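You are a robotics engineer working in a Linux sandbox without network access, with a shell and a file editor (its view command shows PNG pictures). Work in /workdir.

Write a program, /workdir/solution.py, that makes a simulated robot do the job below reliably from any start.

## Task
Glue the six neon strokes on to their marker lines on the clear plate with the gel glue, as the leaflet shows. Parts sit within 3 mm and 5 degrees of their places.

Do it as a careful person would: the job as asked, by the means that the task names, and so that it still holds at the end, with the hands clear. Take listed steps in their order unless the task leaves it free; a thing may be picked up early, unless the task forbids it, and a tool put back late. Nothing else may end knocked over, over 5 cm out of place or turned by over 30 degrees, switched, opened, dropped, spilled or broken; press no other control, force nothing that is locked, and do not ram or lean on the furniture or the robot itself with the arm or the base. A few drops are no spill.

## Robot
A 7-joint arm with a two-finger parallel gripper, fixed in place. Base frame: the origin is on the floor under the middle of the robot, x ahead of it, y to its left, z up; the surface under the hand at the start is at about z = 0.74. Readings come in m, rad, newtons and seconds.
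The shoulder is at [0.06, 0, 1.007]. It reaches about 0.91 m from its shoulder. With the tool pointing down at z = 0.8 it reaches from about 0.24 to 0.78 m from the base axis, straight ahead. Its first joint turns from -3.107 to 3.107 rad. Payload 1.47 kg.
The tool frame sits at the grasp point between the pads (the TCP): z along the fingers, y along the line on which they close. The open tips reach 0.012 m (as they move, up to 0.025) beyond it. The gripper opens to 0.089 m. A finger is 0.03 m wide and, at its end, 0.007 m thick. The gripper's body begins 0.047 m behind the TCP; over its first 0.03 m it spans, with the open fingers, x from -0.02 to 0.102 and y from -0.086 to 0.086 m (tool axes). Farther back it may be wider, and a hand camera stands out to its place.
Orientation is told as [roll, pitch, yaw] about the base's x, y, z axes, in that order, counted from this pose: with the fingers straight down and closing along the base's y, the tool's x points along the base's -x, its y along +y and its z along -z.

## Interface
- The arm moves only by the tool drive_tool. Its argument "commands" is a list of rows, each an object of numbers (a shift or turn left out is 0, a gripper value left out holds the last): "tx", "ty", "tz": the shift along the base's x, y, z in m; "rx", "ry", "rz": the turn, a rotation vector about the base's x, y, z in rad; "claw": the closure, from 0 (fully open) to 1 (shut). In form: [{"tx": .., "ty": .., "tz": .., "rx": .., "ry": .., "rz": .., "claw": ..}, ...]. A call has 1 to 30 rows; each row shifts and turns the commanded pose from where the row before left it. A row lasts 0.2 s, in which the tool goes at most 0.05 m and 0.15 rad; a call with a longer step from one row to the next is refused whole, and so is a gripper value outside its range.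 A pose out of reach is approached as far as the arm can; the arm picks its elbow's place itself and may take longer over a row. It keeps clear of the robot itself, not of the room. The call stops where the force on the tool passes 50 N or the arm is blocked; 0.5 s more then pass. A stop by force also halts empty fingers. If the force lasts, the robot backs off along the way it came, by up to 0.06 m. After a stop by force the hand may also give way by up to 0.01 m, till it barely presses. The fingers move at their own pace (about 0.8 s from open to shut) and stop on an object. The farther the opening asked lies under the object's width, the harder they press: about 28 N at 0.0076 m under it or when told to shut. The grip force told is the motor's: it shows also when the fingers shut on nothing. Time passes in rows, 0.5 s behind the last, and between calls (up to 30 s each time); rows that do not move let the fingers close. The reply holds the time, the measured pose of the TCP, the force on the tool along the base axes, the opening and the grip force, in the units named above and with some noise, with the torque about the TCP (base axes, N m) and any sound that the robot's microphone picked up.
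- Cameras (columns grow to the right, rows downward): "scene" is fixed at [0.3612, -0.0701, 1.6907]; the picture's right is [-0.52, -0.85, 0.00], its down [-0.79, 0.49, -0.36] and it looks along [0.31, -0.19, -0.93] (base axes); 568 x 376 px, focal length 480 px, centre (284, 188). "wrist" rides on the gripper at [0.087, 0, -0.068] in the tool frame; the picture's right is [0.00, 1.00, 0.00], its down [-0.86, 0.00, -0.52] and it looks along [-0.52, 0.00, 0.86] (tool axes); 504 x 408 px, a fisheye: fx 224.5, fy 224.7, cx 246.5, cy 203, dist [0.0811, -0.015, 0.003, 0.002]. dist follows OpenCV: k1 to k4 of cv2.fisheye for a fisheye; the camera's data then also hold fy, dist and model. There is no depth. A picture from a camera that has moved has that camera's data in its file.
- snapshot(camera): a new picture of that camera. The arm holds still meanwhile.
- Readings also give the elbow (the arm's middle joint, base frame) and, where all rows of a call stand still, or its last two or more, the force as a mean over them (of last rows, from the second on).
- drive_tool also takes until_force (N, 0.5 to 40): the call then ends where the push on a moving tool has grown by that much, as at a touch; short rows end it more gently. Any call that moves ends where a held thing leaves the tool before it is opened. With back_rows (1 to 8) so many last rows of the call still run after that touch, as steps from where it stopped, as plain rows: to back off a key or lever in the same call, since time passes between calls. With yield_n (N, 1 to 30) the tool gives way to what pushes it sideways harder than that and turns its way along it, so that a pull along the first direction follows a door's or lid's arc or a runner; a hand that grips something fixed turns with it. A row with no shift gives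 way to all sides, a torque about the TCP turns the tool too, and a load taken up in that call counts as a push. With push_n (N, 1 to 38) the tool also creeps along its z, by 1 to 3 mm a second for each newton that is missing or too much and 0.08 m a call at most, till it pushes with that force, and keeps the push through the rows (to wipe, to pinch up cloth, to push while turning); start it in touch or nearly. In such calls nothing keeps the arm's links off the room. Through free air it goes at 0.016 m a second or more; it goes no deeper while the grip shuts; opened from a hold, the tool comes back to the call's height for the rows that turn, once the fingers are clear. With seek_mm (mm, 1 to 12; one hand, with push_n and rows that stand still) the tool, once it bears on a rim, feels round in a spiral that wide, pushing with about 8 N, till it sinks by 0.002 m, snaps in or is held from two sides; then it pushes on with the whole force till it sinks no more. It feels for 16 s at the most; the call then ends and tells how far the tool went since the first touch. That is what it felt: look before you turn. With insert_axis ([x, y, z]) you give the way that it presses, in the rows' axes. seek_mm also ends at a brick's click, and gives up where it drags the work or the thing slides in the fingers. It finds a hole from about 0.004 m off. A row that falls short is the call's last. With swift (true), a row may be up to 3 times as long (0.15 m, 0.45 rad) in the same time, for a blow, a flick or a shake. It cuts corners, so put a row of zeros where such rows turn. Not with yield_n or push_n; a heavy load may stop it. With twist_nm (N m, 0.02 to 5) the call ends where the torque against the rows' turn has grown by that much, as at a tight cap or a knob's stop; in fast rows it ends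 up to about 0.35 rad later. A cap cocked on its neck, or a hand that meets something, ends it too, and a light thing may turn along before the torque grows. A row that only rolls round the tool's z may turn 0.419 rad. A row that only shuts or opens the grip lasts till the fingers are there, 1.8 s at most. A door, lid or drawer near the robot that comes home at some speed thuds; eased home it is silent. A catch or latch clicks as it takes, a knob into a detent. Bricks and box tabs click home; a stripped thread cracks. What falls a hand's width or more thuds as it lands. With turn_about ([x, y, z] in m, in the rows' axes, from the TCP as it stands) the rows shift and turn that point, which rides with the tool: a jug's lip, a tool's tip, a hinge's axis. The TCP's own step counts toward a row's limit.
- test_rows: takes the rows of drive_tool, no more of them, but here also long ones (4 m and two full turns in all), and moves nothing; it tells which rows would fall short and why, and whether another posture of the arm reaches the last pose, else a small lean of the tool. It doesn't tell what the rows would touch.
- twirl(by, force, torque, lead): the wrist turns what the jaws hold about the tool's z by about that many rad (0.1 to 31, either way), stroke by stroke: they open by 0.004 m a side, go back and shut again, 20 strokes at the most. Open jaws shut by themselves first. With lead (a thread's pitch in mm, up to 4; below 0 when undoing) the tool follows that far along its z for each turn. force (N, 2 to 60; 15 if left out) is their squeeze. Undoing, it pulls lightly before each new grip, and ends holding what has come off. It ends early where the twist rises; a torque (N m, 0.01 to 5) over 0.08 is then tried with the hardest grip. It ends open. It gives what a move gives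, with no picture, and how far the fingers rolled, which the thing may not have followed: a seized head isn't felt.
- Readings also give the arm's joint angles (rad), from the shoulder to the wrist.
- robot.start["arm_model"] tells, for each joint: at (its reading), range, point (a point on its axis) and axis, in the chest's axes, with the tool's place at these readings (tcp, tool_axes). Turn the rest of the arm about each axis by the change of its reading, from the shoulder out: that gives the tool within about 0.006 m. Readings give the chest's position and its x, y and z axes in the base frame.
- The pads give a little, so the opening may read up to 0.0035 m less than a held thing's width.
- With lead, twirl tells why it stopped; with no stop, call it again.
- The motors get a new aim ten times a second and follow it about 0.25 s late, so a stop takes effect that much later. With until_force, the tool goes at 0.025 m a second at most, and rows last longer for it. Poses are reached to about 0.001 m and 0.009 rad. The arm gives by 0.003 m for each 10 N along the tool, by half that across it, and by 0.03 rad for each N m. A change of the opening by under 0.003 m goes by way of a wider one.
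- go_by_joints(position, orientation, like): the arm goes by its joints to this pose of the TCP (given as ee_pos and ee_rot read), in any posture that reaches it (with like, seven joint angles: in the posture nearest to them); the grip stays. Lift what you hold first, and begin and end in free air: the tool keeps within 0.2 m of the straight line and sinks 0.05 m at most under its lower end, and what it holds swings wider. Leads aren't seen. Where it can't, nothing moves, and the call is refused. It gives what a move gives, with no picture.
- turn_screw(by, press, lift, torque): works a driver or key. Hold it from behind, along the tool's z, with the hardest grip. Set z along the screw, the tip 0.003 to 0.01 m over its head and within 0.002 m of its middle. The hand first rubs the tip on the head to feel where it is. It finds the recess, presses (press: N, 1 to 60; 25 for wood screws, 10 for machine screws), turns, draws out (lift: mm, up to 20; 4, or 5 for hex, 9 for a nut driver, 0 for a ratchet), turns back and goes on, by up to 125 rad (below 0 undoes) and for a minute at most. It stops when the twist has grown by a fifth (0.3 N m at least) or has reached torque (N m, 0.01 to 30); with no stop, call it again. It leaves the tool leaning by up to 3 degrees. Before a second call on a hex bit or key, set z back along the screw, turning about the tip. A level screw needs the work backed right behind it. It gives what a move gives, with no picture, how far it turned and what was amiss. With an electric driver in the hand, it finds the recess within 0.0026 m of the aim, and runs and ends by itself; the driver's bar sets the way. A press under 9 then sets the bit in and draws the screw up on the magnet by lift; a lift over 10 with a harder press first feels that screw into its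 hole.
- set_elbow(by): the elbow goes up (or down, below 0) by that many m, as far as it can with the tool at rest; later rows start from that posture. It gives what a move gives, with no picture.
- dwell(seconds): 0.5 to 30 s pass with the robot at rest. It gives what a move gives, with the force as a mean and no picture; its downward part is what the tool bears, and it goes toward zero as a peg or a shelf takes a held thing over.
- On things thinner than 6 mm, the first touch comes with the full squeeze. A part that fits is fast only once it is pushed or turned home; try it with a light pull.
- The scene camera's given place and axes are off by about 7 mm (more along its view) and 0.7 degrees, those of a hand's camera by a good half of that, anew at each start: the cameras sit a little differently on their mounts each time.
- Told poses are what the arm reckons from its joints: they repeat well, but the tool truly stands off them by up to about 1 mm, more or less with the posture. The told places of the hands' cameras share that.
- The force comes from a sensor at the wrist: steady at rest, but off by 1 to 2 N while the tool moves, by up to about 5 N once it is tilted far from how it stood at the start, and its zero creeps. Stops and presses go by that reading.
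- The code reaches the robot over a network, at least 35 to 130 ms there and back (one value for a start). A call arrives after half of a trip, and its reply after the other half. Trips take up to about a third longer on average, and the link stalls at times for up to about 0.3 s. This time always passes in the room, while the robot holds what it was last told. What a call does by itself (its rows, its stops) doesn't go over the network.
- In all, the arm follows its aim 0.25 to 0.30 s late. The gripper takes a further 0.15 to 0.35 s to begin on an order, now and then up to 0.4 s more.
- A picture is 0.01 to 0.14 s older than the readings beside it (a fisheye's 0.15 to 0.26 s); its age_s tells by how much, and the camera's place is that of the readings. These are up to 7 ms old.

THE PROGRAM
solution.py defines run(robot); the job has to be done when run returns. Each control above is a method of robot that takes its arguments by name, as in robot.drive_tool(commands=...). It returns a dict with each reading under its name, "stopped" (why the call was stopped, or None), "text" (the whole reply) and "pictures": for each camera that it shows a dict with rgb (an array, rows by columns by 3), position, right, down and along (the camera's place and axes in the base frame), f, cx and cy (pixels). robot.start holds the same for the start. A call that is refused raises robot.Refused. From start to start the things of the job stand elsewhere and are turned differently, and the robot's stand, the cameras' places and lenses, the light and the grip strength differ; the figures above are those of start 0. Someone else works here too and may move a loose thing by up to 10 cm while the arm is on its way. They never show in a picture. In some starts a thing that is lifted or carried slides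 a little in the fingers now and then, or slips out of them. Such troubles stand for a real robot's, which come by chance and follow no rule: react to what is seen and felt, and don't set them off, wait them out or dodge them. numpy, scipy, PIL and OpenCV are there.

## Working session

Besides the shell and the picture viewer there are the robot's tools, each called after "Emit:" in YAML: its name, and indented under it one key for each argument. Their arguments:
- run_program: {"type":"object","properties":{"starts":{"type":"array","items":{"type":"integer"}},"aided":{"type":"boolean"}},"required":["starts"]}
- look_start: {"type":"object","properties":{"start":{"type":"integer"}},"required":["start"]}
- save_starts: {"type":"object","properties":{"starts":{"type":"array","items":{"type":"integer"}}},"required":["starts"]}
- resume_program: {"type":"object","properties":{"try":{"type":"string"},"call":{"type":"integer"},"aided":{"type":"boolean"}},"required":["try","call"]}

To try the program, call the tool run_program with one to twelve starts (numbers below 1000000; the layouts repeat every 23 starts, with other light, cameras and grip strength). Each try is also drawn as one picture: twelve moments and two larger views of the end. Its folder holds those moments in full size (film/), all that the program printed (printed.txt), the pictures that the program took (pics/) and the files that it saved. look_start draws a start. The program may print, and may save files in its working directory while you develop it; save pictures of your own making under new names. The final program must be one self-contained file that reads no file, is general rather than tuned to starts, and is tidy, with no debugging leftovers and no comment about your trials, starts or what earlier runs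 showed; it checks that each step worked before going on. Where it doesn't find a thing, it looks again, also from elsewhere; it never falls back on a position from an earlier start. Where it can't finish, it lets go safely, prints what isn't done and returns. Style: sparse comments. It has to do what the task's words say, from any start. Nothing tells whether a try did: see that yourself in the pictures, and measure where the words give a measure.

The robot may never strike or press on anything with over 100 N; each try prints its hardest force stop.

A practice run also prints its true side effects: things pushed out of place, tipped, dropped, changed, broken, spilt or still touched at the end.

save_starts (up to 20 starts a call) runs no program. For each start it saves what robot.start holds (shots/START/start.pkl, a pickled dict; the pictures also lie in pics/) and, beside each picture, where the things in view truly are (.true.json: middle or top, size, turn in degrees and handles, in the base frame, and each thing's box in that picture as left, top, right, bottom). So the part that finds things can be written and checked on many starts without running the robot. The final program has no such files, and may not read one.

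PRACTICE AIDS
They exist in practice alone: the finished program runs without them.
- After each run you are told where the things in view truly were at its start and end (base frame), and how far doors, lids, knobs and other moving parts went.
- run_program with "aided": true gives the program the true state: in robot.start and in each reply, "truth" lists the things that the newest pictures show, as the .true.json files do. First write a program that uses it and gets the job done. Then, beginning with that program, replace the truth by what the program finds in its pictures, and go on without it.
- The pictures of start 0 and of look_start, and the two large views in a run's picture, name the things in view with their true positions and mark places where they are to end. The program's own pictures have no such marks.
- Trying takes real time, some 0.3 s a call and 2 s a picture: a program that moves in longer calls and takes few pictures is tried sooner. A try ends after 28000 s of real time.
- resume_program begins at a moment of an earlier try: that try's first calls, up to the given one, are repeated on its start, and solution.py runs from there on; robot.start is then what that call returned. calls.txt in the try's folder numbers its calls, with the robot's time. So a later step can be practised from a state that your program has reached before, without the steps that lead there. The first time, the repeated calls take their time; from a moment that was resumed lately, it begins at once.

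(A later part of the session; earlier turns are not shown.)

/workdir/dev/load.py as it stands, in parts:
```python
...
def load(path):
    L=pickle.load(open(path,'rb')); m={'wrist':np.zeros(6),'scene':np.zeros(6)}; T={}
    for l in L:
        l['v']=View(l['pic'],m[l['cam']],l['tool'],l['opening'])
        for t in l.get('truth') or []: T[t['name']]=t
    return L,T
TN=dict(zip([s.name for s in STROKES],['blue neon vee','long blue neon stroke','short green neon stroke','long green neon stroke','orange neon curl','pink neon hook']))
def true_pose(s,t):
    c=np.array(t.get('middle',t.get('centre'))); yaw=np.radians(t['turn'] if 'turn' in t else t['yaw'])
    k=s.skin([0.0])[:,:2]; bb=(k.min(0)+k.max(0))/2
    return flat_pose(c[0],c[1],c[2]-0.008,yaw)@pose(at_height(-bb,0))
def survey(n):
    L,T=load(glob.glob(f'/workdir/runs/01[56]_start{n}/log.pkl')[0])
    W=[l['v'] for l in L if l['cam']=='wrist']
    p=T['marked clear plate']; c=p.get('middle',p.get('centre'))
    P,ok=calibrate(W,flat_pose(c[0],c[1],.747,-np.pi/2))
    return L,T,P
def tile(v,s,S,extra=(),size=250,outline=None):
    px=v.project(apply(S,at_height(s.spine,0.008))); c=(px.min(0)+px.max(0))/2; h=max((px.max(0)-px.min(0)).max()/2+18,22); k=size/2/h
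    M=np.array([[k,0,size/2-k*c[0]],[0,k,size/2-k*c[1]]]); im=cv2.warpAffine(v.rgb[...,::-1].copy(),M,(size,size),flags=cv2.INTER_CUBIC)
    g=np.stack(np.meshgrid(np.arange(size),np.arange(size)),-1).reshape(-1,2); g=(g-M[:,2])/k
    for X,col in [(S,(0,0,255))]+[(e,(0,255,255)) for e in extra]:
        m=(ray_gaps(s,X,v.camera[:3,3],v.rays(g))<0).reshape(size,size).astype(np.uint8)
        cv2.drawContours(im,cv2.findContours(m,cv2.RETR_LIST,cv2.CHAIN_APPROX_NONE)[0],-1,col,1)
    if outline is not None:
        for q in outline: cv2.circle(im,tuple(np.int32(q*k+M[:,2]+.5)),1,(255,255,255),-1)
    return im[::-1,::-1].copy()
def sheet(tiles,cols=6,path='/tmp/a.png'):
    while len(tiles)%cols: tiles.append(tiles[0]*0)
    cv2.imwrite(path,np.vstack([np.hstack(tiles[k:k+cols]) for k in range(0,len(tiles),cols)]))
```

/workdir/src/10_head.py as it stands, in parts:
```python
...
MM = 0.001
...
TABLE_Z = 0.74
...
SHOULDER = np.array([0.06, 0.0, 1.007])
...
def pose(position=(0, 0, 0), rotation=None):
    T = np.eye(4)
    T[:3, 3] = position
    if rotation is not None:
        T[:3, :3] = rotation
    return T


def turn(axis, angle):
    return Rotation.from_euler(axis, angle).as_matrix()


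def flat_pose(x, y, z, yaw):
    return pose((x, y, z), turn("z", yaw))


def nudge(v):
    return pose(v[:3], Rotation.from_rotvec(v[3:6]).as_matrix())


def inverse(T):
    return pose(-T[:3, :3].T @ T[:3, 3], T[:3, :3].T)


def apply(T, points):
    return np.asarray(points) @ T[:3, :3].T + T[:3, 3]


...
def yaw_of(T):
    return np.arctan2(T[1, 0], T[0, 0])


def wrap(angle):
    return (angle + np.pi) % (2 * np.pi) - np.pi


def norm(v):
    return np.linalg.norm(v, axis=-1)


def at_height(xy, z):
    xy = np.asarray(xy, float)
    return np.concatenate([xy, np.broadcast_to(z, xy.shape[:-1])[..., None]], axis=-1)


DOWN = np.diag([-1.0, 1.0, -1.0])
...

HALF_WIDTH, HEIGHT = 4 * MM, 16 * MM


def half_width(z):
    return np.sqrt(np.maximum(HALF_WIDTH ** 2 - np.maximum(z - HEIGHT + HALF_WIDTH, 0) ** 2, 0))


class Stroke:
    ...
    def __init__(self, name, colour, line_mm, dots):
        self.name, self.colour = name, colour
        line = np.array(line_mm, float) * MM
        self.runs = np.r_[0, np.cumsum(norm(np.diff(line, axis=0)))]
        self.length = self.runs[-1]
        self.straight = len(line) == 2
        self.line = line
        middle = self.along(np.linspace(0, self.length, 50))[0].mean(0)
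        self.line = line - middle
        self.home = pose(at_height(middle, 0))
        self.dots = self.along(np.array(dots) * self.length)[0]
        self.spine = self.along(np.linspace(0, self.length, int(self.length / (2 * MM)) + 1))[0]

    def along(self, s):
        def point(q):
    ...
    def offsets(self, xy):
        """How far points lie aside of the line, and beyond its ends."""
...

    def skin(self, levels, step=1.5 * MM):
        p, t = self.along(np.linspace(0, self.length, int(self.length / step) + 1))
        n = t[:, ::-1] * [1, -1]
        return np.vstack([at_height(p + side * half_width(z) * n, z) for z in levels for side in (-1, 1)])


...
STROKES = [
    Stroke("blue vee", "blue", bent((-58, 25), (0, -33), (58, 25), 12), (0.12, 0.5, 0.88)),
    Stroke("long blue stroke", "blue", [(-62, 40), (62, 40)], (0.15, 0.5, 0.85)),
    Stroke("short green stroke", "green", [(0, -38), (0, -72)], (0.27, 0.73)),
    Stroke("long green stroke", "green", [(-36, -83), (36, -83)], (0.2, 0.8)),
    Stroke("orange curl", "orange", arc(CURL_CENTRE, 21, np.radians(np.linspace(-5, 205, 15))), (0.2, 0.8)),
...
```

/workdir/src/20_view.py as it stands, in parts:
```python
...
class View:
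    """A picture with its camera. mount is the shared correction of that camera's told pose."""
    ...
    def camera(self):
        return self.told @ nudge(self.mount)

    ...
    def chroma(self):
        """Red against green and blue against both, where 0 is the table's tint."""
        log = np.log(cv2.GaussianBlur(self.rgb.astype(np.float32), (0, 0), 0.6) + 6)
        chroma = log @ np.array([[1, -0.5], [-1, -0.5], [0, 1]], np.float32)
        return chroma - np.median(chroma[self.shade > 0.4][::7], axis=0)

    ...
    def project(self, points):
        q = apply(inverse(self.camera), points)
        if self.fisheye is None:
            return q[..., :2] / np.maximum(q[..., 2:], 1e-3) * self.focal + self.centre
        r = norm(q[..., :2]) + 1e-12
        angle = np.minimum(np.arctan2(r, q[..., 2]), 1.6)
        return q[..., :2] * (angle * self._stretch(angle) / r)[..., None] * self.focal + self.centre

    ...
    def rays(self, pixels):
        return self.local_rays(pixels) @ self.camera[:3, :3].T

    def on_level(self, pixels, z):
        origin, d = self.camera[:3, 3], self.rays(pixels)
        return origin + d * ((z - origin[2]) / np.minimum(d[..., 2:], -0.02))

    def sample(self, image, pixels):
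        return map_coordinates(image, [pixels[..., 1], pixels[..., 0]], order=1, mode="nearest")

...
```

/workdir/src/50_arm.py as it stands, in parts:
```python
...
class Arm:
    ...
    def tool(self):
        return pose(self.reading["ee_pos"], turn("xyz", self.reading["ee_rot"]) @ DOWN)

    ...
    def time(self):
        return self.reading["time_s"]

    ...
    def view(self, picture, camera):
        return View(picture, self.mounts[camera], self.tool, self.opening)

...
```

View /tmp/b.png

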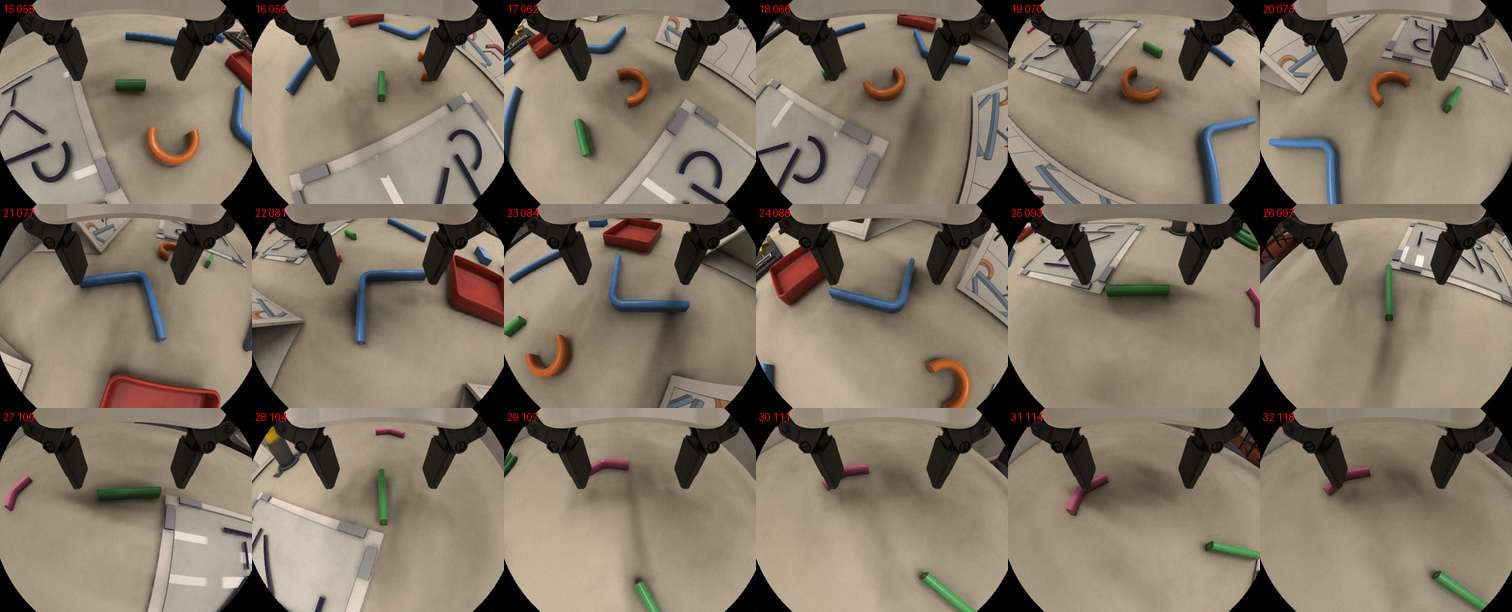

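View /tmp/a.png

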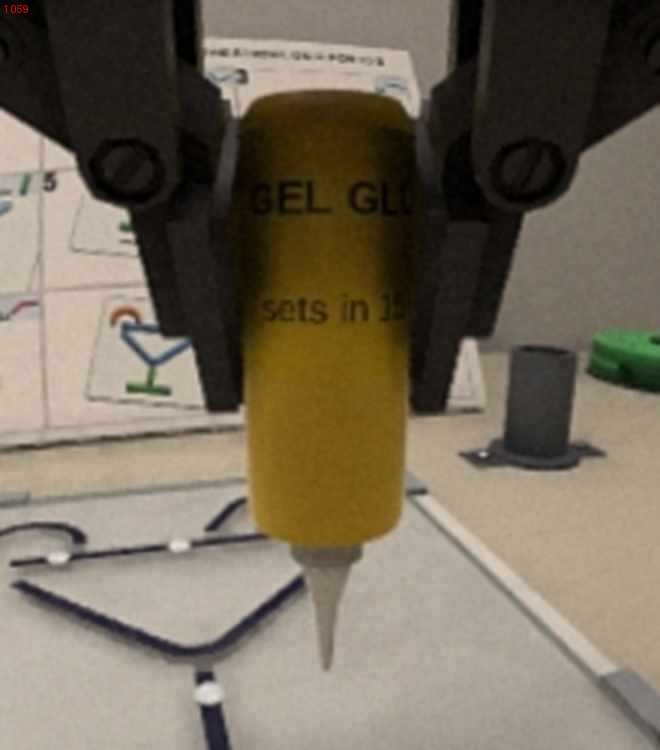

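```bash
cd /workdir; cat > src/30_strokes.py <<'E'
# ---------------------------------------------------------------- finding coloured things

TINTS = {"blue": (-0.45, 0.65), "green": (-0.62, -0.08), "pink": (0.52, 0.1), "orange": (0.5, -0.8),
         "yellow": (0.13, -1.3)}


def colour_mask(view, colour):
    tint = np.array(TINTS[colour])
    along, across = (view.chroma @ w / (tint @ tint) for w in (tint, tint[::-1] * [1, -1]))
    mask = (along > 0.42) & (np.abs(across) < 0.1 + 0.22 * along)
    return cv2.morphologyEx(mask.astype(np.uint8), cv2.MORPH_CLOSE, np.ones((3, 3), np.uint8))


def trace(view, contour):
    """Outline pixels moved to the middle of their colour step, and which may be a hiding thing's edge."""
    way = (np.roll(contour, -2, 0) - np.roll(contour, 2, 0))[:, ::-1] * [-1, 1]
    way = way / (norm(way)[:, None] + 1e-6)
    pixels = (contour[:, None] + way[:, None] * np.arange(-1.5, 4.1, 0.5)[:, None]).astype(np.float32)
    profile = cv2.remap(view.rgb.astype(np.float32), pixels[..., 0], pixels[..., 1], cv2.INTER_LINEAR)
    apart = norm(profile - profile[:, -1:])
    apart /= apart[:, :7].max(1, keepdims=True) + 1e-6
    reach = np.clip(0.5 * np.clip(2 * apart[:, 1:] - 0.5, 0, 1).sum(1) - 1.25, -0.5, 2.5)
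    doubtful = profile[:, -3:].max(2).min(1) < 0.3 * view.table_light
    doubtful |= np.any((contour < 3) | (contour > view.size - 4), axis=1)
    return contour + way * np.where(doubtful, 0, reach)[:, None], doubtful


def contours(mask):
    found = cv2.findContours(mask, cv2.RETR_EXTERNAL, cv2.CHAIN_APPROX_NONE)[0]
    return [c[:, 0] for c in found if cv2.contourArea(c) >= 10]


class Outline:
    """The edge of some coloured spots in one picture, for fitting a shape to."""

    def __init__(self, view, mask, spots):
        pixels, doubtful = (np.concatenate(a) for a in zip(*(trace(view, c) for c in spots)))
        every = len(pixels) // 250 + 1
        self.view, self.mask, self.origin = view, mask, view.camera[:3, 3]
        self.rays, self.doubtful = view.rays(pixels[::every]), doubtful[::every]

    def gaps(self, shape, T):
        return shape.gaps(apply(inverse(T), self.origin), self.rays @ T[:3, :3])

    def keep(self, chosen):
        self.rays, self.doubtful = self.rays[chosen], self.doubtful[chosen]

    def fit(self, shape, start, spread):
        """The best pose near start; spread tells how far each of its six parts may be off."""
        free = np.flatnonzero(spread)

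        def place(x):
            change = np.zeros(6)
            change[free] = x * np.asarray(spread)[free]
            return start @ nudge(change)

        def misfit(x):
            gaps = self.gaps(shape, place(x)) / MM
            return np.r_[np.where(self.doubtful, np.maximum(gaps, 0), gaps), x]

        return place(least_squares(misfit, np.zeros(len(free)), loss="soft_l1", f_scale=0.5,
                                   xtol=1e-3, ftol=1e-3, max_nfev=25).x)

    def agreement(self, shape, T):
        """0 to 1: the share of the outline that lies on the shape's, times that of the shape in colour."""
        allowed = 0.5 * MM + 0.8 * norm(T[:3, 3] - self.origin) / self.view.focal[0]
        on_edge = np.abs(self.gaps(shape, T)[~self.doubtful]) < allowed
        core = self.view.project(apply(T, shape.core))
        coloured = self.view.sample(self.mask, core) > 0
        lit = self.view.sample(self.view.shade, core) > 0.3
        return on_edge.sum() / (len(on_edge) + 1) * coloured.sum() / max((coloured | lit).sum(), 1)


ON_LEVEL = (0.02, 0.02, 0, 0, 0, 0.5)


def sightings(shape, view, z):
    """(score, pose) for each spot that could be this shape, standing at height z."""
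    mask, found = colour_mask(view, shape.colour), []
    for spot in contours(mask):
        points = view.on_level(spot[::len(spot) // 100 + 1], z + shape.core[:, 2].mean())[:, :2]
        middle = points.mean(0)
        if norm(middle - SHOULDER[:2]) > 1.0 or not shape.could_cover(points - middle):
            continue
        outline = Outline(view, mask, [spot])
        T = outline.fit(shape, flat_pose(*middle, z, shape.rough_yaw(points - middle)), ON_LEVEL)
        found.append((outline.agreement(shape, T) * (1 - outline.doubtful.mean()), T))
    return found


def find(shape, views, z):
    """Where the pictures agree that the shape stands, or None."""
    seen = [s for view in views for s in sightings(shape, view, z) if s[0] > 0.5]

    def support(sighting):
        return sum(score ** 4 for score, T in seen if norm(T[:3, 3] - sighting[1][:3, 3]) < 8 * MM) + sighting[0]

    best = max(seen, key=support, default=None)
    return best[1] if best and support(best) > 1.2 else None


def refit(shape, view, start, spread, others=()):
    """(agreement, pose) of a shape that is expected near start; others are look-alikes with their poses."""
    mask = colour_mask(view, shape.colour)
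    core = cKDTree(view.project(apply(start, shape.core)))
    spots = [c for c in contours(mask) if core.query(c)[0].min() < 40]
    if not spots:
        return 0.0, start
    outline, T = Outline(view, mask, spots), start
    for other, place in others:
        if other.colour == shape.colour:
            outline.keep(outline.gaps(other, place) > 1.5 * MM)
    for limit in (12 * MM, 4 * MM):
        outline.keep(outline.gaps(shape, T) < limit)
        if (~outline.doubtful).sum() < 12:
            return 0.0, start
        T = outline.fit(shape, start if limit > 5 * MM else T, spread)
    return outline.agreement(shape, T), T
E
python3 - <<'E'
p='/workdir/src/10_head.py'; s=open(p).read()
s=s.replace('''HALF_WIDTH, HEIGHT = 4 * MM, 16 * MM
''','''HALF_WIDTH, HEIGHT = 4 * MM, 16 * MM
LEVELS = np.array([0, 3, 6, 9, 12, 13.2, 14.3, 15.2, 15.8]) * MM
''')
s=s.replace('''        self.spine = self.along(np.linspace(0, self.length, int(self.length / (2 * MM)) + 1))[0]
''','''        self.spine = self.along(np.linspace(0, self.length, int(self.length / (2 * MM)) + 1))[0]
        self.core = at_height(self.spine[1:-1], HEIGHT / 2)
''')
s=s.replace('''    def skin(self''','''    def gaps(self, origin, rays):
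        """How far these rays pass by; below 0 where they meet the stroke."""
        sink = np.maximum(-rays[:, 2:], 0.05)
        aside, beyond = self.offsets(origin[:2] + rays[:, None, :2] * ((origin[2] - LEVELS) / sink)[..., None])
        return np.maximum(aside - half_width(LEVELS), beyond).min(1)

    def could_cover(self, points):
        return 0.6 < np.sqrt(points.var(0).sum() / self.spine.var(0).sum()) < 1.9

    def rough_yaw(self, points):
        return min(np.radians(np.arange(0, 360, 8)),
                   key=lambda a: (cKDTree(self.spine).query(points @ turn("z", a)[:2, :2])[0] ** 2).sum())

    def skin(self''')
s+='''

class Bottle:
    """The glue bottle's yellow body from height low up. Its frame is at the nozzle's tip."""
    colour = "yellow"
    RADIUS, TOP, ROUNDING = 13 * MM, 97 * MM, 3 * MM

    def __init__(self, low):
        self.low = low
        self.core = at_height(np.zeros((12, 2)), np.linspace(low + 6 * MM, self.TOP - 6 * MM, 12))

    def gaps(self, origin, rays):
        nearest = -(rays[:, :2] @ origin[:2]) / np.maximum(norm(rays[:, :2]) ** 2, 0.01)
        p = origin + rays[:, None] * (nearest[:, None] + np.linspace(-0.04, 0.04, 41))[..., None]
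        q = np.stack([norm(p[..., :2]) - self.RADIUS, np.maximum(p[..., 2] - self.TOP, self.low - p[..., 2])], -1)
        q += self.ROUNDING
        return (norm(np.maximum(q, 0)) + np.minimum(q.max(-1), 0) - self.ROUNDING).min(1)

    def could_cover(self, points):
        return 10 * MM < np.sqrt(points.var(0).sum()) < 80 * MM

    def rough_yaw(self, points):
        return 0.0
'''
open(p,'w').write(s)
p='/workdir/dev/load.py'; s=open(p).read()
s=s.replace("ray_gaps(s,X,v.camera[:3,3],v.rays(g))<0","s.gaps(apply(inverse(X),v.camera[:3,3]),v.rays(g)@X[:3,:3])<0").replace("apply(S,at_height(s.spine,0.008))","apply(S,s.core)").replace("/2+18,22","/2+24,22")
open(p,'w').write(s)
E
cat > dev/t12.py <<'E'
import sys,time; sys.path.insert(0,'/workdir/dev')
from load import *
tiles=[]
for n in (0,1,5,9,14):
    L,T,P=survey(n); W=[l['v'] for l in L if l['cam']=='wrist']; c=np.array(T['gel glue bottle']['centre']); O=[]
    for v in W:
        m=colour_mask(v,'yellow'); px=v.project(c+[0,0,.03])
        sp=[k for k in contours(m) if cv2.pointPolygonTest(k[:,None],tuple(px),False)>0]
        if sp: O.append(Outline(v,m,sp))
    def mk(x):
        b=Bottle(x[2]); b.TOP=x[3]; b.RADIUS=x[4]; b.ROUNDING=x[5]; return b,pose([x[0],x[1],.752])
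    f=least_squares(lambda x:np.concatenate([o.gaps(*mk(x))/MM for o in O]),[c[0],c[1],.05,.097,.013,.003],loss='soft_l1',f_scale=.5,x_scale=MM)
    print(n,len(O),(f.x-np.r_[c[:2],0,0,0,0])*1000,np.median(abs(f.fun)))
    tiles+=[tile(o.view,*mk(f.x)) for o in O[:2]+O[-1:]]
sheet(tiles)
E
python3 dev/t12.py
```

```text
0 4 [ 0.03 -0.49 45.59 97.28 13.37 -7.5 ] 0.4059191440339343
1 5 [-0.79  0.87 44.05 94.52 13.23 -9.82] 0.41219041205497586
5 4 [-1.32  0.74 45.23 96.15 13.34 -4.88] 0.3933765720681298
9 3 [-0.48 -0.85 44.49 94.77 13.12 -1.97] 0.3566112836127355
14 3 [-1.36  0.41 43.71 94.18 13.12 -5.31] 0.5083342378249551
```

View /tmp/a.png

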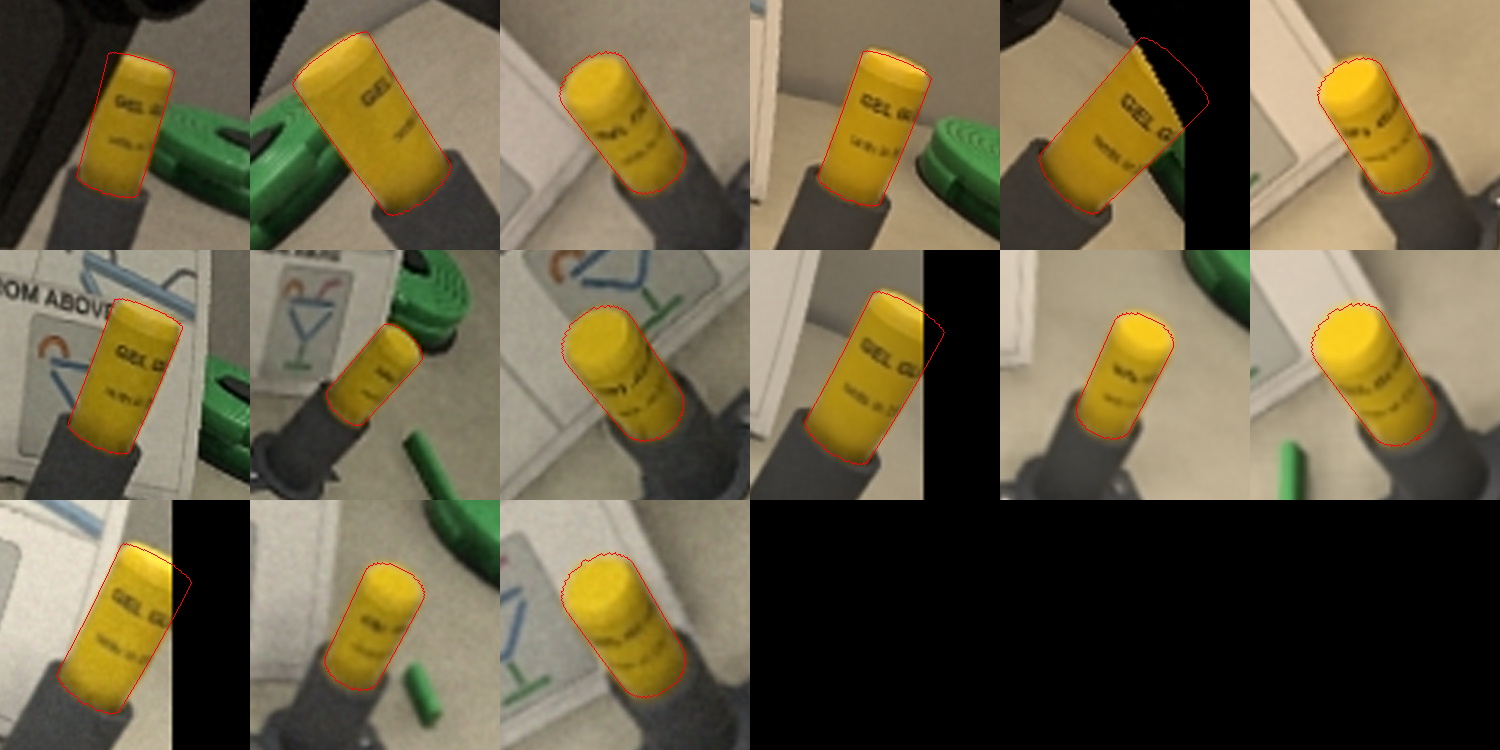

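```bash
cd /workdir; sed -i 's/RADIUS, TOP, ROUNDING = 13 \* MM, 97 \* MM, 3 \* MM/RADIUS, TOP, ROUNDING = 13.1 * MM, 97 * MM, 2.5 * MM/' src/10_head.py
cat > dev/t13.py <<'E'
import sys,time; sys.path.insert(0,'/workdir/dev')
from load import *
B=Bottle(.0445)
for n in range(23):
    L,T,P=survey(n); W=[l['v'] for l in L if l['cam']=='wrist']; t0=time.process_time(); out=[]
    for s in STROKES:
        S=find(s,W,TABLE_Z); R=true_pose(s,T[TN[s.name]])
        if S is None: out.append('NONE '+s.name); continue
        dy=np.degrees(wrap(yaw_of(S)-yaw_of(R))); dy=(dy+90)%180-90 if s.straight else dy
        out.append(f'{norm(S[:2,3]-R[:2,3])*1000:.1f}/{dy:.0f}')
    S=find(B,W,.752); out.append('NONE b' if S is None else f"b{norm(S[:2,3]-T['gel glue bottle']['centre'][:2])*1000:.1f}")
    print(n,*out,round(time.process_time()-t0,1))
E
python3 dev/t13.py; cat runs/008_start0/pics/059_wrist.json; grep -n -E "^ *(58|59|60|83|84|85|136|138|146)\b" runs/008_start0/calls.txt | cut -c1-200
```

```text
0 0.6/1 0.7/-0 0.6/-0 1.4/-0 1.3/-2 1.6/0 b2.9 1.2
1 0.3/-0 1.1/0 0.9/-0 1.0/-0 0.8/-0 1.4/-0 b3.2 1.4
2 1.4/-0 0.9/-0 1.1/0 2.0/0 1.4/-3 2.4/0 b3.7 1.2
3 0.7/-0 1.7/0 1.8/-0 1.0/-0 1.2/0 1.1/-0 b1.6 1.3
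4 1.1/-0 3.5/0 1.9/0 1.1/0 1.0/-1 1.8/1 b4.0 1.3
5 0.9/0 0.8/0 0.5/0 1.4/0 0.5/-1 1.3/0 b2.8 1.2
6 1.1/0 NONE long blue stroke 1.5/-0 1.6/0 0.5/-1 2.0/1 b3.6 1.1
7 0.7/0 1.6/-0 1.6/-0 3.9/-0 1.1/1 2.1/-0 b1.5 1.4
8 1.8/-0 0.9/-0 1.5/-0 2.0/-0 1.0/-1 1.6/1 b3.4 1.1
9 1.4/0 1.7/-0 1.7/-1 1.3/0 2.4/0 0.8/-1 b2.4 1.1
10 1.8/0 3.0/-1 1.3/-2 1.8/0 1.5/-1 0.9/1 b1.0 1.2
11 1.4/-0 1.8/-0 1.7/0 1.3/-0 1.0/-0 1.6/-0 b2.7 1.2
12 2.2/0 2.3/-0 1.7/-1 1.0/-0 2.6/0 1.6/0 b1.5 1.1
13 1.9/-0 3.1/-0 2.5/0 1.6/-0 2.7/-0 2.1/-1 b1.2 1.0
14 2.5/0 0.7/0 0.3/2 0.9/0 3.1/-0 1.1/0 b4.8 1.2
15 0.8/-1 1.3/-0 1.8/-0 2.0/0 1.5/0 2.1/0 b0.9 1.3
16 0.9/0 0.8/-1 0.9/1 1.4/0 0.7/-1 0.9/-0 b1.8 1.3
17 2.1/0 8.2/0 1.6/0 1.8/-0 1.8/1 1.6/1 b3.1 1.1
18 2.0/-0 1.9/-0 2.0/-1 2.0/-1 2.2/-0 2.6/-0 b1.3 1.2
19 1.1/0 1.1/0 1.4/0 1.2/-0 1.5/-2 1.6/-0 b1.9 1.1
20 1.1/0 2.1/-0 1.4/0 2.0/-0 1.6/-1 1.5/-0 b5.9 1.2
21 1.3/-0 1.6/-0 1.0/-0 1.4/-1 0.8/0 1.3/-0 b2.7 1.3
22 0.7/-0 1.0/-0 1.5/-0 1.1/-0 2.1/1 0.5/-0 b1.9 1.2
{"position": [0.4297, -0.2725, 0.856], "right": [0.2604, 0.9655, -0.0012], "down": [0.3566, -0.095, 0.9294], "along": [0.8973, -0.2426, -0.369], "f": 224.5, "cx": 246.5, "cy": 203.0, "fy": 224.7, "dist": [0.0811, -0.015, 0.003, 0.002], "model": "fisheye", "age_s": 0.197}58:58 83.2 s drive_tool
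59:59 84.0 s drive_tool
60:60 84.8 s drive_tool
83:83 128.3 s drive_tool
84:84 129.4 s dwell
85:85 130.2 s drive_tool
136:136 243.9 s drive_tool
138:138 245.1 s snapshot
146:146 329.9 s dwell
```

```bash
cd /workdir; cat >> dev/load.py <<'E'
import json
from PIL import Image
def picview(f,mount,C):
    d=json.load(open(f[:-4]+'.json')); d['rgb']=np.array(Image.open(f).convert('RGB')); v=View(d,mount,None,0); v.tool=v.told@inverse(C); return v
def show(T): return np.r_[T[:3,3]*1000,np.degrees(Rotation.from_matrix(T[:3,:3]).as_rotvec())].round(1)
E
cat > dev/t14.py <<'E'
import sys,time; sys.path.insert(0,'/workdir/dev')
from load import *
L,T,P=survey(0); v=L[0]['v']; m=v.mount; C=inverse(v.tool)@v.told; print(C.round(4)*1000,m*1000)
F=sorted(glob.glob('runs/008_start0/pics/*wrist.png')); tiles=[]
SP=np.array([3*MM,1*MM,3*MM,.02,.05,.03])
for k,s,ya in [(3,1,0),(4,1,0),(5,1,0),(9,2,np.pi/2),(10,2,np.pi/2),(11,2,np.pi/2),(12,2,np.pi/2)]:
    v=picview(F[k],m,C); S0=v.tool@pose((0,0,.0285),DOWN@turn('z',ya)); t0=time.process_time()
    sc,S=refit(STROKES[s],v,S0,SP if not ya else SP[[1,0,2,4,3,5]]); print(k,round(sc,2),show(inverse(S0)@S),round(time.process_time()-t0,2)); tiles.append(tile(v,STROKES[s],S,size=370))
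v=picview(F[1],m,C); p=v.tool[:3,3]
for low in (.026,.028,.03):
    B=Bottle(low); S0=flat_pose(p[0],p[1],p[2]-.078,yaw_of(v.tool@DOWN)); sc,S=refit(B,v,S0,(.01,.002,.01,.03,.1,0)); print(low,sc,show(inverse(S0)@S),v.project(S[:3,3]))
print(np.array([503,407])-(np.array([326,671])/3+[150,40]-.33))
tiles.append(tile(v,B,S,size=370)); sheet(tiles,4)
# hand outline on planes x=const
def onx(v,px,x):
    o=apply(inverse(v.tool),v.camera[:3,3]); d=v.rays(np.array([503,407])-np.array(px,float))@v.tool[:3,:3]; return ((o+d*(x-o[0])/d[0])*1000).round(1)
v=picview(F[4],m,C)
for nm,px in dict(tipin=(175+163/2.2,70+236/2.2),tipout=(175+137/2.2,70+236/2.2),bartip=(175+104/2.2,70+181/2.2),screw=(175+92/2.2,70+50/2.2),screwout=(175+58/2.2,70+50/2.2),wing=((1196-1134)/.75,35/.75)).items(): print(nm,[onx(v,px,x) for x in (.008,.015,.02)])
v=picview(F[1],m,C)
for nm,px in dict(tipin=(150+243/3,40+411/3),tipout=(150+207/3,40+411/3),wing=(60/.75,35/.75)).items(): print(nm,[onx(v,px,x) for x in (.008,.015,.02)])
E
python3 dev/t14.py
```

```text
[[  -0.5 -855.7 -517.5   87.4]
 [1000.    -0.2   -0.6   -0.5]
 [   0.4 -517.5  855.7  -67.5]
 [   0.     0.     0.  1000. ]] [ 0.93  0.85  5.6   1.24 -0.71  4.19]
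3 0.92 [-1.5 -0.8  2.8  0.   1.8 -0.3] 0.08
4 0.93 [-1.  -0.5  0.8  0.   0.4  0. ] 0.03
5 0.98 [-3.3 -0.7  2.2  0.4  0.9 -0.5] 0.05
9 0.44 [-0.8  1.9  1.3  1.3  0.4 -0.2] 0.06
10 0.92 [-0.9  2.8  2.1  0.5 -0.1 -1.2] 0.06
11 0.86 [-0.9  4.4  3.  -0.   0.1 -1.2] 0.05
12 0.89 [-0.9  2.8  1.7  1.4 -0.2 -1.2] 0.06Traceback (most recent call last):
  File "/workdir/dev/t14.py", line 11, in <module>
    B=Bottle(low); S0=flat_pose(p[0],p[1],p[2]-.078,yaw_of(v.tool@DOWN)); sc,S=refit(B,v,S0,(.01,.002,.01,.03,.1,0)); print(low,sc,show(inverse(S0)@S),v.project(S[:3,3]))
                                                           ~~~~~~^~~~~
ValueError: matmul: Input operand 1 has a mismatch in its core dimension 0, with gufunc signature (n?,k),(k,m?)->(n?,m?) (size 3 is different from 4)
```

View /tmp/a.png

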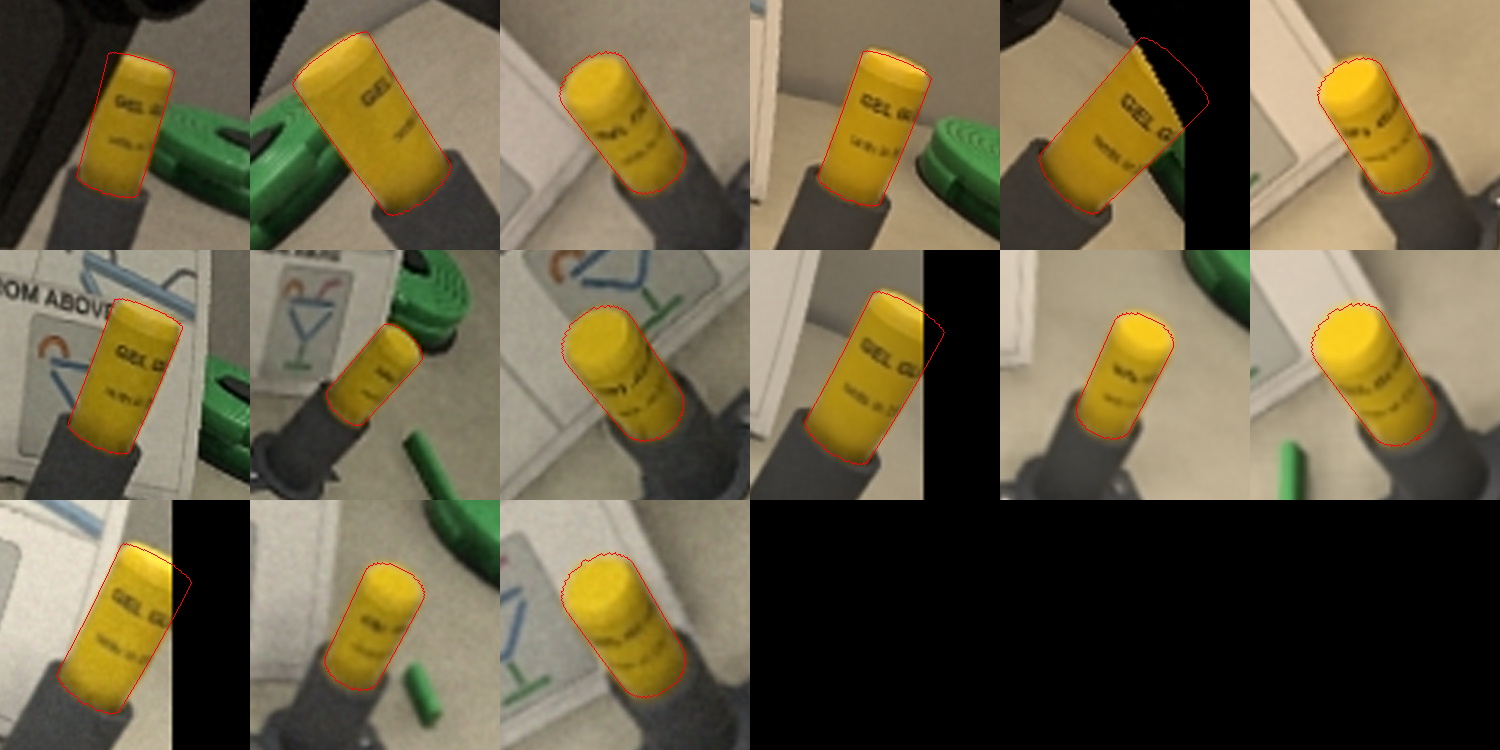

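```bash
cd /workdir; python3 - <<'E'
p='/workdir/src/30_strokes.py'; s=open(p).read()
a=s.index('    def fit(self'); b=s.index('    def agreement')
s=s[:a]+'''    def fit(self, shape, start, spread):
        """The best pose near start; spread tells how far each of its six parts may be off."""
        free = np.flatnonzero(spread)
        weight = np.sqrt(max(len(self.rays) / 60, 1))

        def place(x):
            change = np.zeros(6)
            change[free] = x[1:] * np.asarray(spread)[free]
            return start @ nudge(change)

        def misfit(x):
            gaps = self.gaps(shape, place(x)) / MM - 0.3 * x[0]
            gaps = np.where(self.doubtful, np.maximum(gaps, 0), gaps)
            return np.r_[gaps / (0.25 + gaps ** 2) ** 0.25 * 2, weight * x]

        return place(least_squares(misfit, np.zeros(len(free) + 1), xtol=1e-3, ftol=1e-3, max_nfev=25).x)

'''+s[b:]
open(p,'w').write(s)
E
sed -i 's/yaw_of(v.tool@DOWN)/yaw_of(v.tool[:3,:3]@DOWN)/; s/SP=np.array(.*/SP=np.array([2*MM,1*MM,1*MM,.01,.02,.02])/' dev/t14.py; python3 dev/t14.py
```

```text
[[  -0.5 -855.7 -517.5   87.4]
 [1000.    -0.2   -0.6   -0.5]
 [   0.4 -517.5  855.7  -67.5]
 [   0.     0.     0.  1000. ]] [ 0.93  0.85  5.6   1.24 -0.71  4.19]
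3 0.89 [ 0.4 -0.8 -1.  -0.1 -0.4 -0.2] 0.09
4 0.88 [-0.3 -0.6 -0.5  0.  -0.5 -0. ] 0.04
5 0.97 [-2.  -0.8 -0.1  0.1 -0.7 -0.4] 0.06
9 0.44 [-0.7  1.4  0.8  0.8  0.1 -0.2] 0.04
10 0.9 [-0.9  1.1  0.5 -0.7 -0.  -1. ] 0.05
11 0.83 [-0.9  1.6  0.5 -0.6  0.2 -0.9] 0.04
12 0.89 [-0.9  0.9 -0.1  0.2 -0.  -0.9] 0.05
0.026 0.6761904761904761 [15.2 -0.9  1.5 -0.3 -7.1  0. ] [244.54 161.19]
0.028 0.9523809523809522 [10.4 -0.9  0.9 -0.3 -5.3  0. ] [244.54 156.05]
0.03 0.9809523809523809 [ 5.9 -0.8  0.4 -0.2 -4.4  0. ] [244.53 151.23]
[244.66 143.66]
tipin [array([ 8. ,  4.3, 34.2]), array([15. ,  3.9, 25.2]), array([20. ,  3.7, 18.8])]
tipout [array([ 8. , 10.8, 34.1]), array([15. ,  9.8, 25.1]), array([20. ,  9.1, 18.7])]
bartip [array([ 8. , 16.6, 14.4]), array([15. , 15.1,  7.3]), array([20. , 14.1,  2.2])]
screw [array([  8. ,  15. , -17.9]), array([ 15. ,  13.6, -22.1]), array([ 20. ,  12.7, -25.1])]
screwout [array([  8. ,  20.8, -18.3]), array([ 15. ,  19. , -22.4]), array([ 20. ,  17.6, -25.4])]
wing [array([  8. ,  60.8, -44.3]), array([ 15. ,  55.3, -46. ]), array([ 20. ,  51.3, -47.2])]
tipin [array([ 8. , 14.2, 33.8]), array([15. , 12.9, 24.9]), array([20. , 12. , 18.5])]
tipout [array([ 8. , 20.8, 33.7]), array([15. , 18.9, 24.7]), array([20. , 17.6, 18.3])]
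wing [array([  8. ,  61.9, -44.6]), array([ 15. ,  56.3, -46.3]), array([ 20. ,  52.2, -47.5])]
```

View /tmp/a.png

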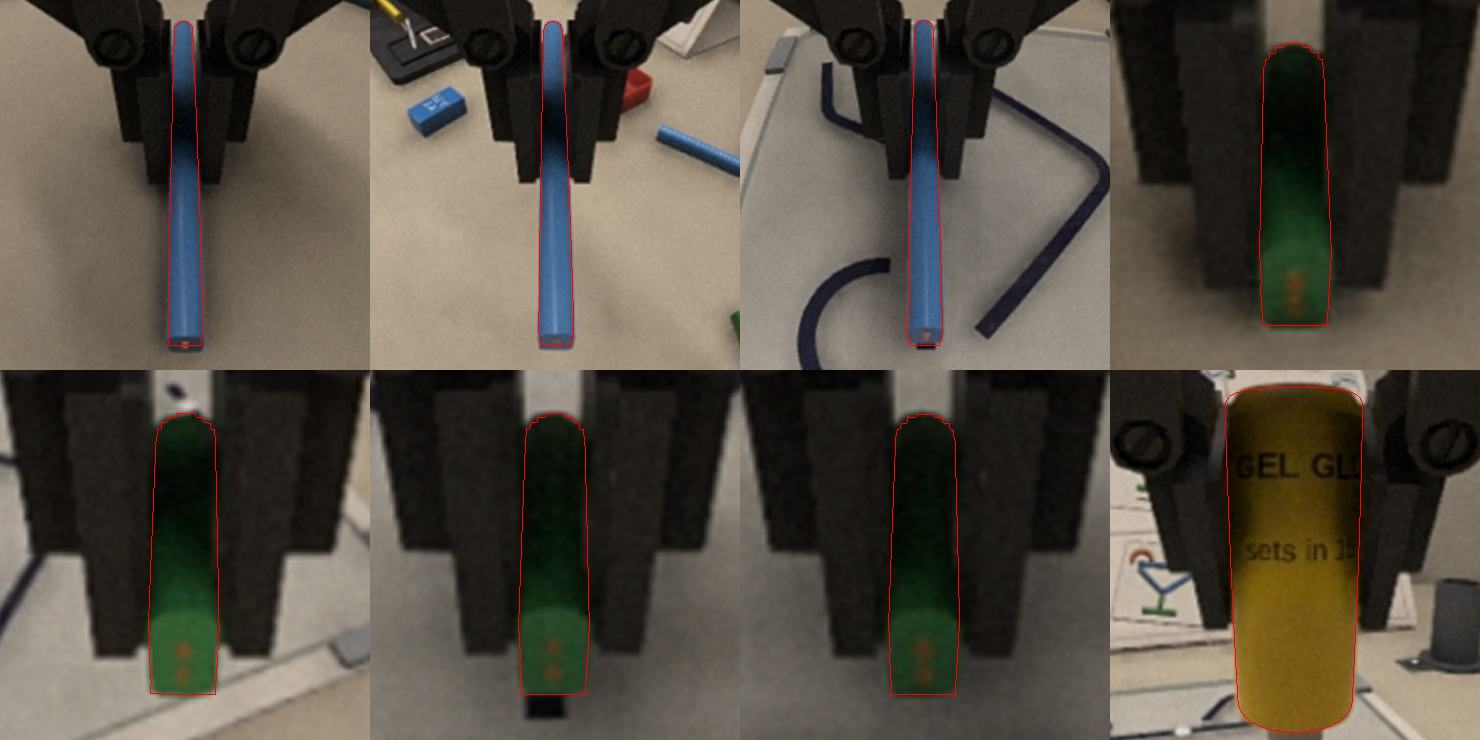

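```bash
cd /workdir; cat > dev/t15.py <<'E'
import sys,time; sys.path.insert(0,'/workdir/dev')
from load import *
L,T,P=survey(0); v=L[0]['v']; m=v.mount; C=inverse(v.tool)@v.told
F=sorted(glob.glob('runs/008_start0/pics/*wrist.png')); tiles=[]
for k in (2,3,4,5,6,7):
    v=picview(F[k],m,C); tint=np.array(TINTS['blue']); al=v.chroma@tint/(tint@tint); mk=colour_mask(v,'blue')
    sl=np.s_[112:152,224:264] if k<7 else np.s_[102:142,224:264]
    im=cv2.resize(v.rgb[sl][...,::-1],None,fx=6,fy=6,interpolation=0)
    for c in contours(mk):
        p,d=trace(v,c)
        for q,e in zip(p,d): cv2.circle(im,tuple(np.int32((q-[sl[1].start,sl[0].start]+.5)*6)),1,(0,0,255) if e else (255,255,255),-1)
    a=cv2.applyColorMap(cv2.resize(np.uint8(np.clip(al[sl]*255,0,255)),None,fx=6,fy=6,interpolation=0),cv2.COLORMAP_JET)
    tiles.append(np.vstack([im,a]))
sheet(tiles)
v=picview(F[1],m,C); p=v.tool[:3,3]
for low in (.031,.032,.033,.034):
    B=Bottle(low); S0=flat_pose(p[0],p[1],p[2]-.078,yaw_of(v.tool[:3,:3]@DOWN)); sc,S=refit(B,v,S0,(.01,.002,.01,.03,.1,0)); print(low,sc,show(inverse(S0)@S),v.project(S[:3,3]))
E
python3 dev/t15.py
```

```text
0.031 0.9809523809523809 [ 3.7 -0.8  0.2 -0.2 -4.   0. ] [244.53 148.69]
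0.032 0.9428571428571427 [ 1.7 -0.8 -0.1 -0.2 -3.8 -0. ] [244.51 146.34]
0.033 0.8952380952380953 [-0.4 -0.8 -0.3 -0.2 -3.6 -0. ] [244.53 143.82]
0.034 0.7047619047619048 [-2.6 -0.7 -0.6 -0.2 -3.3 -0. ] [244.56 141.18]
```

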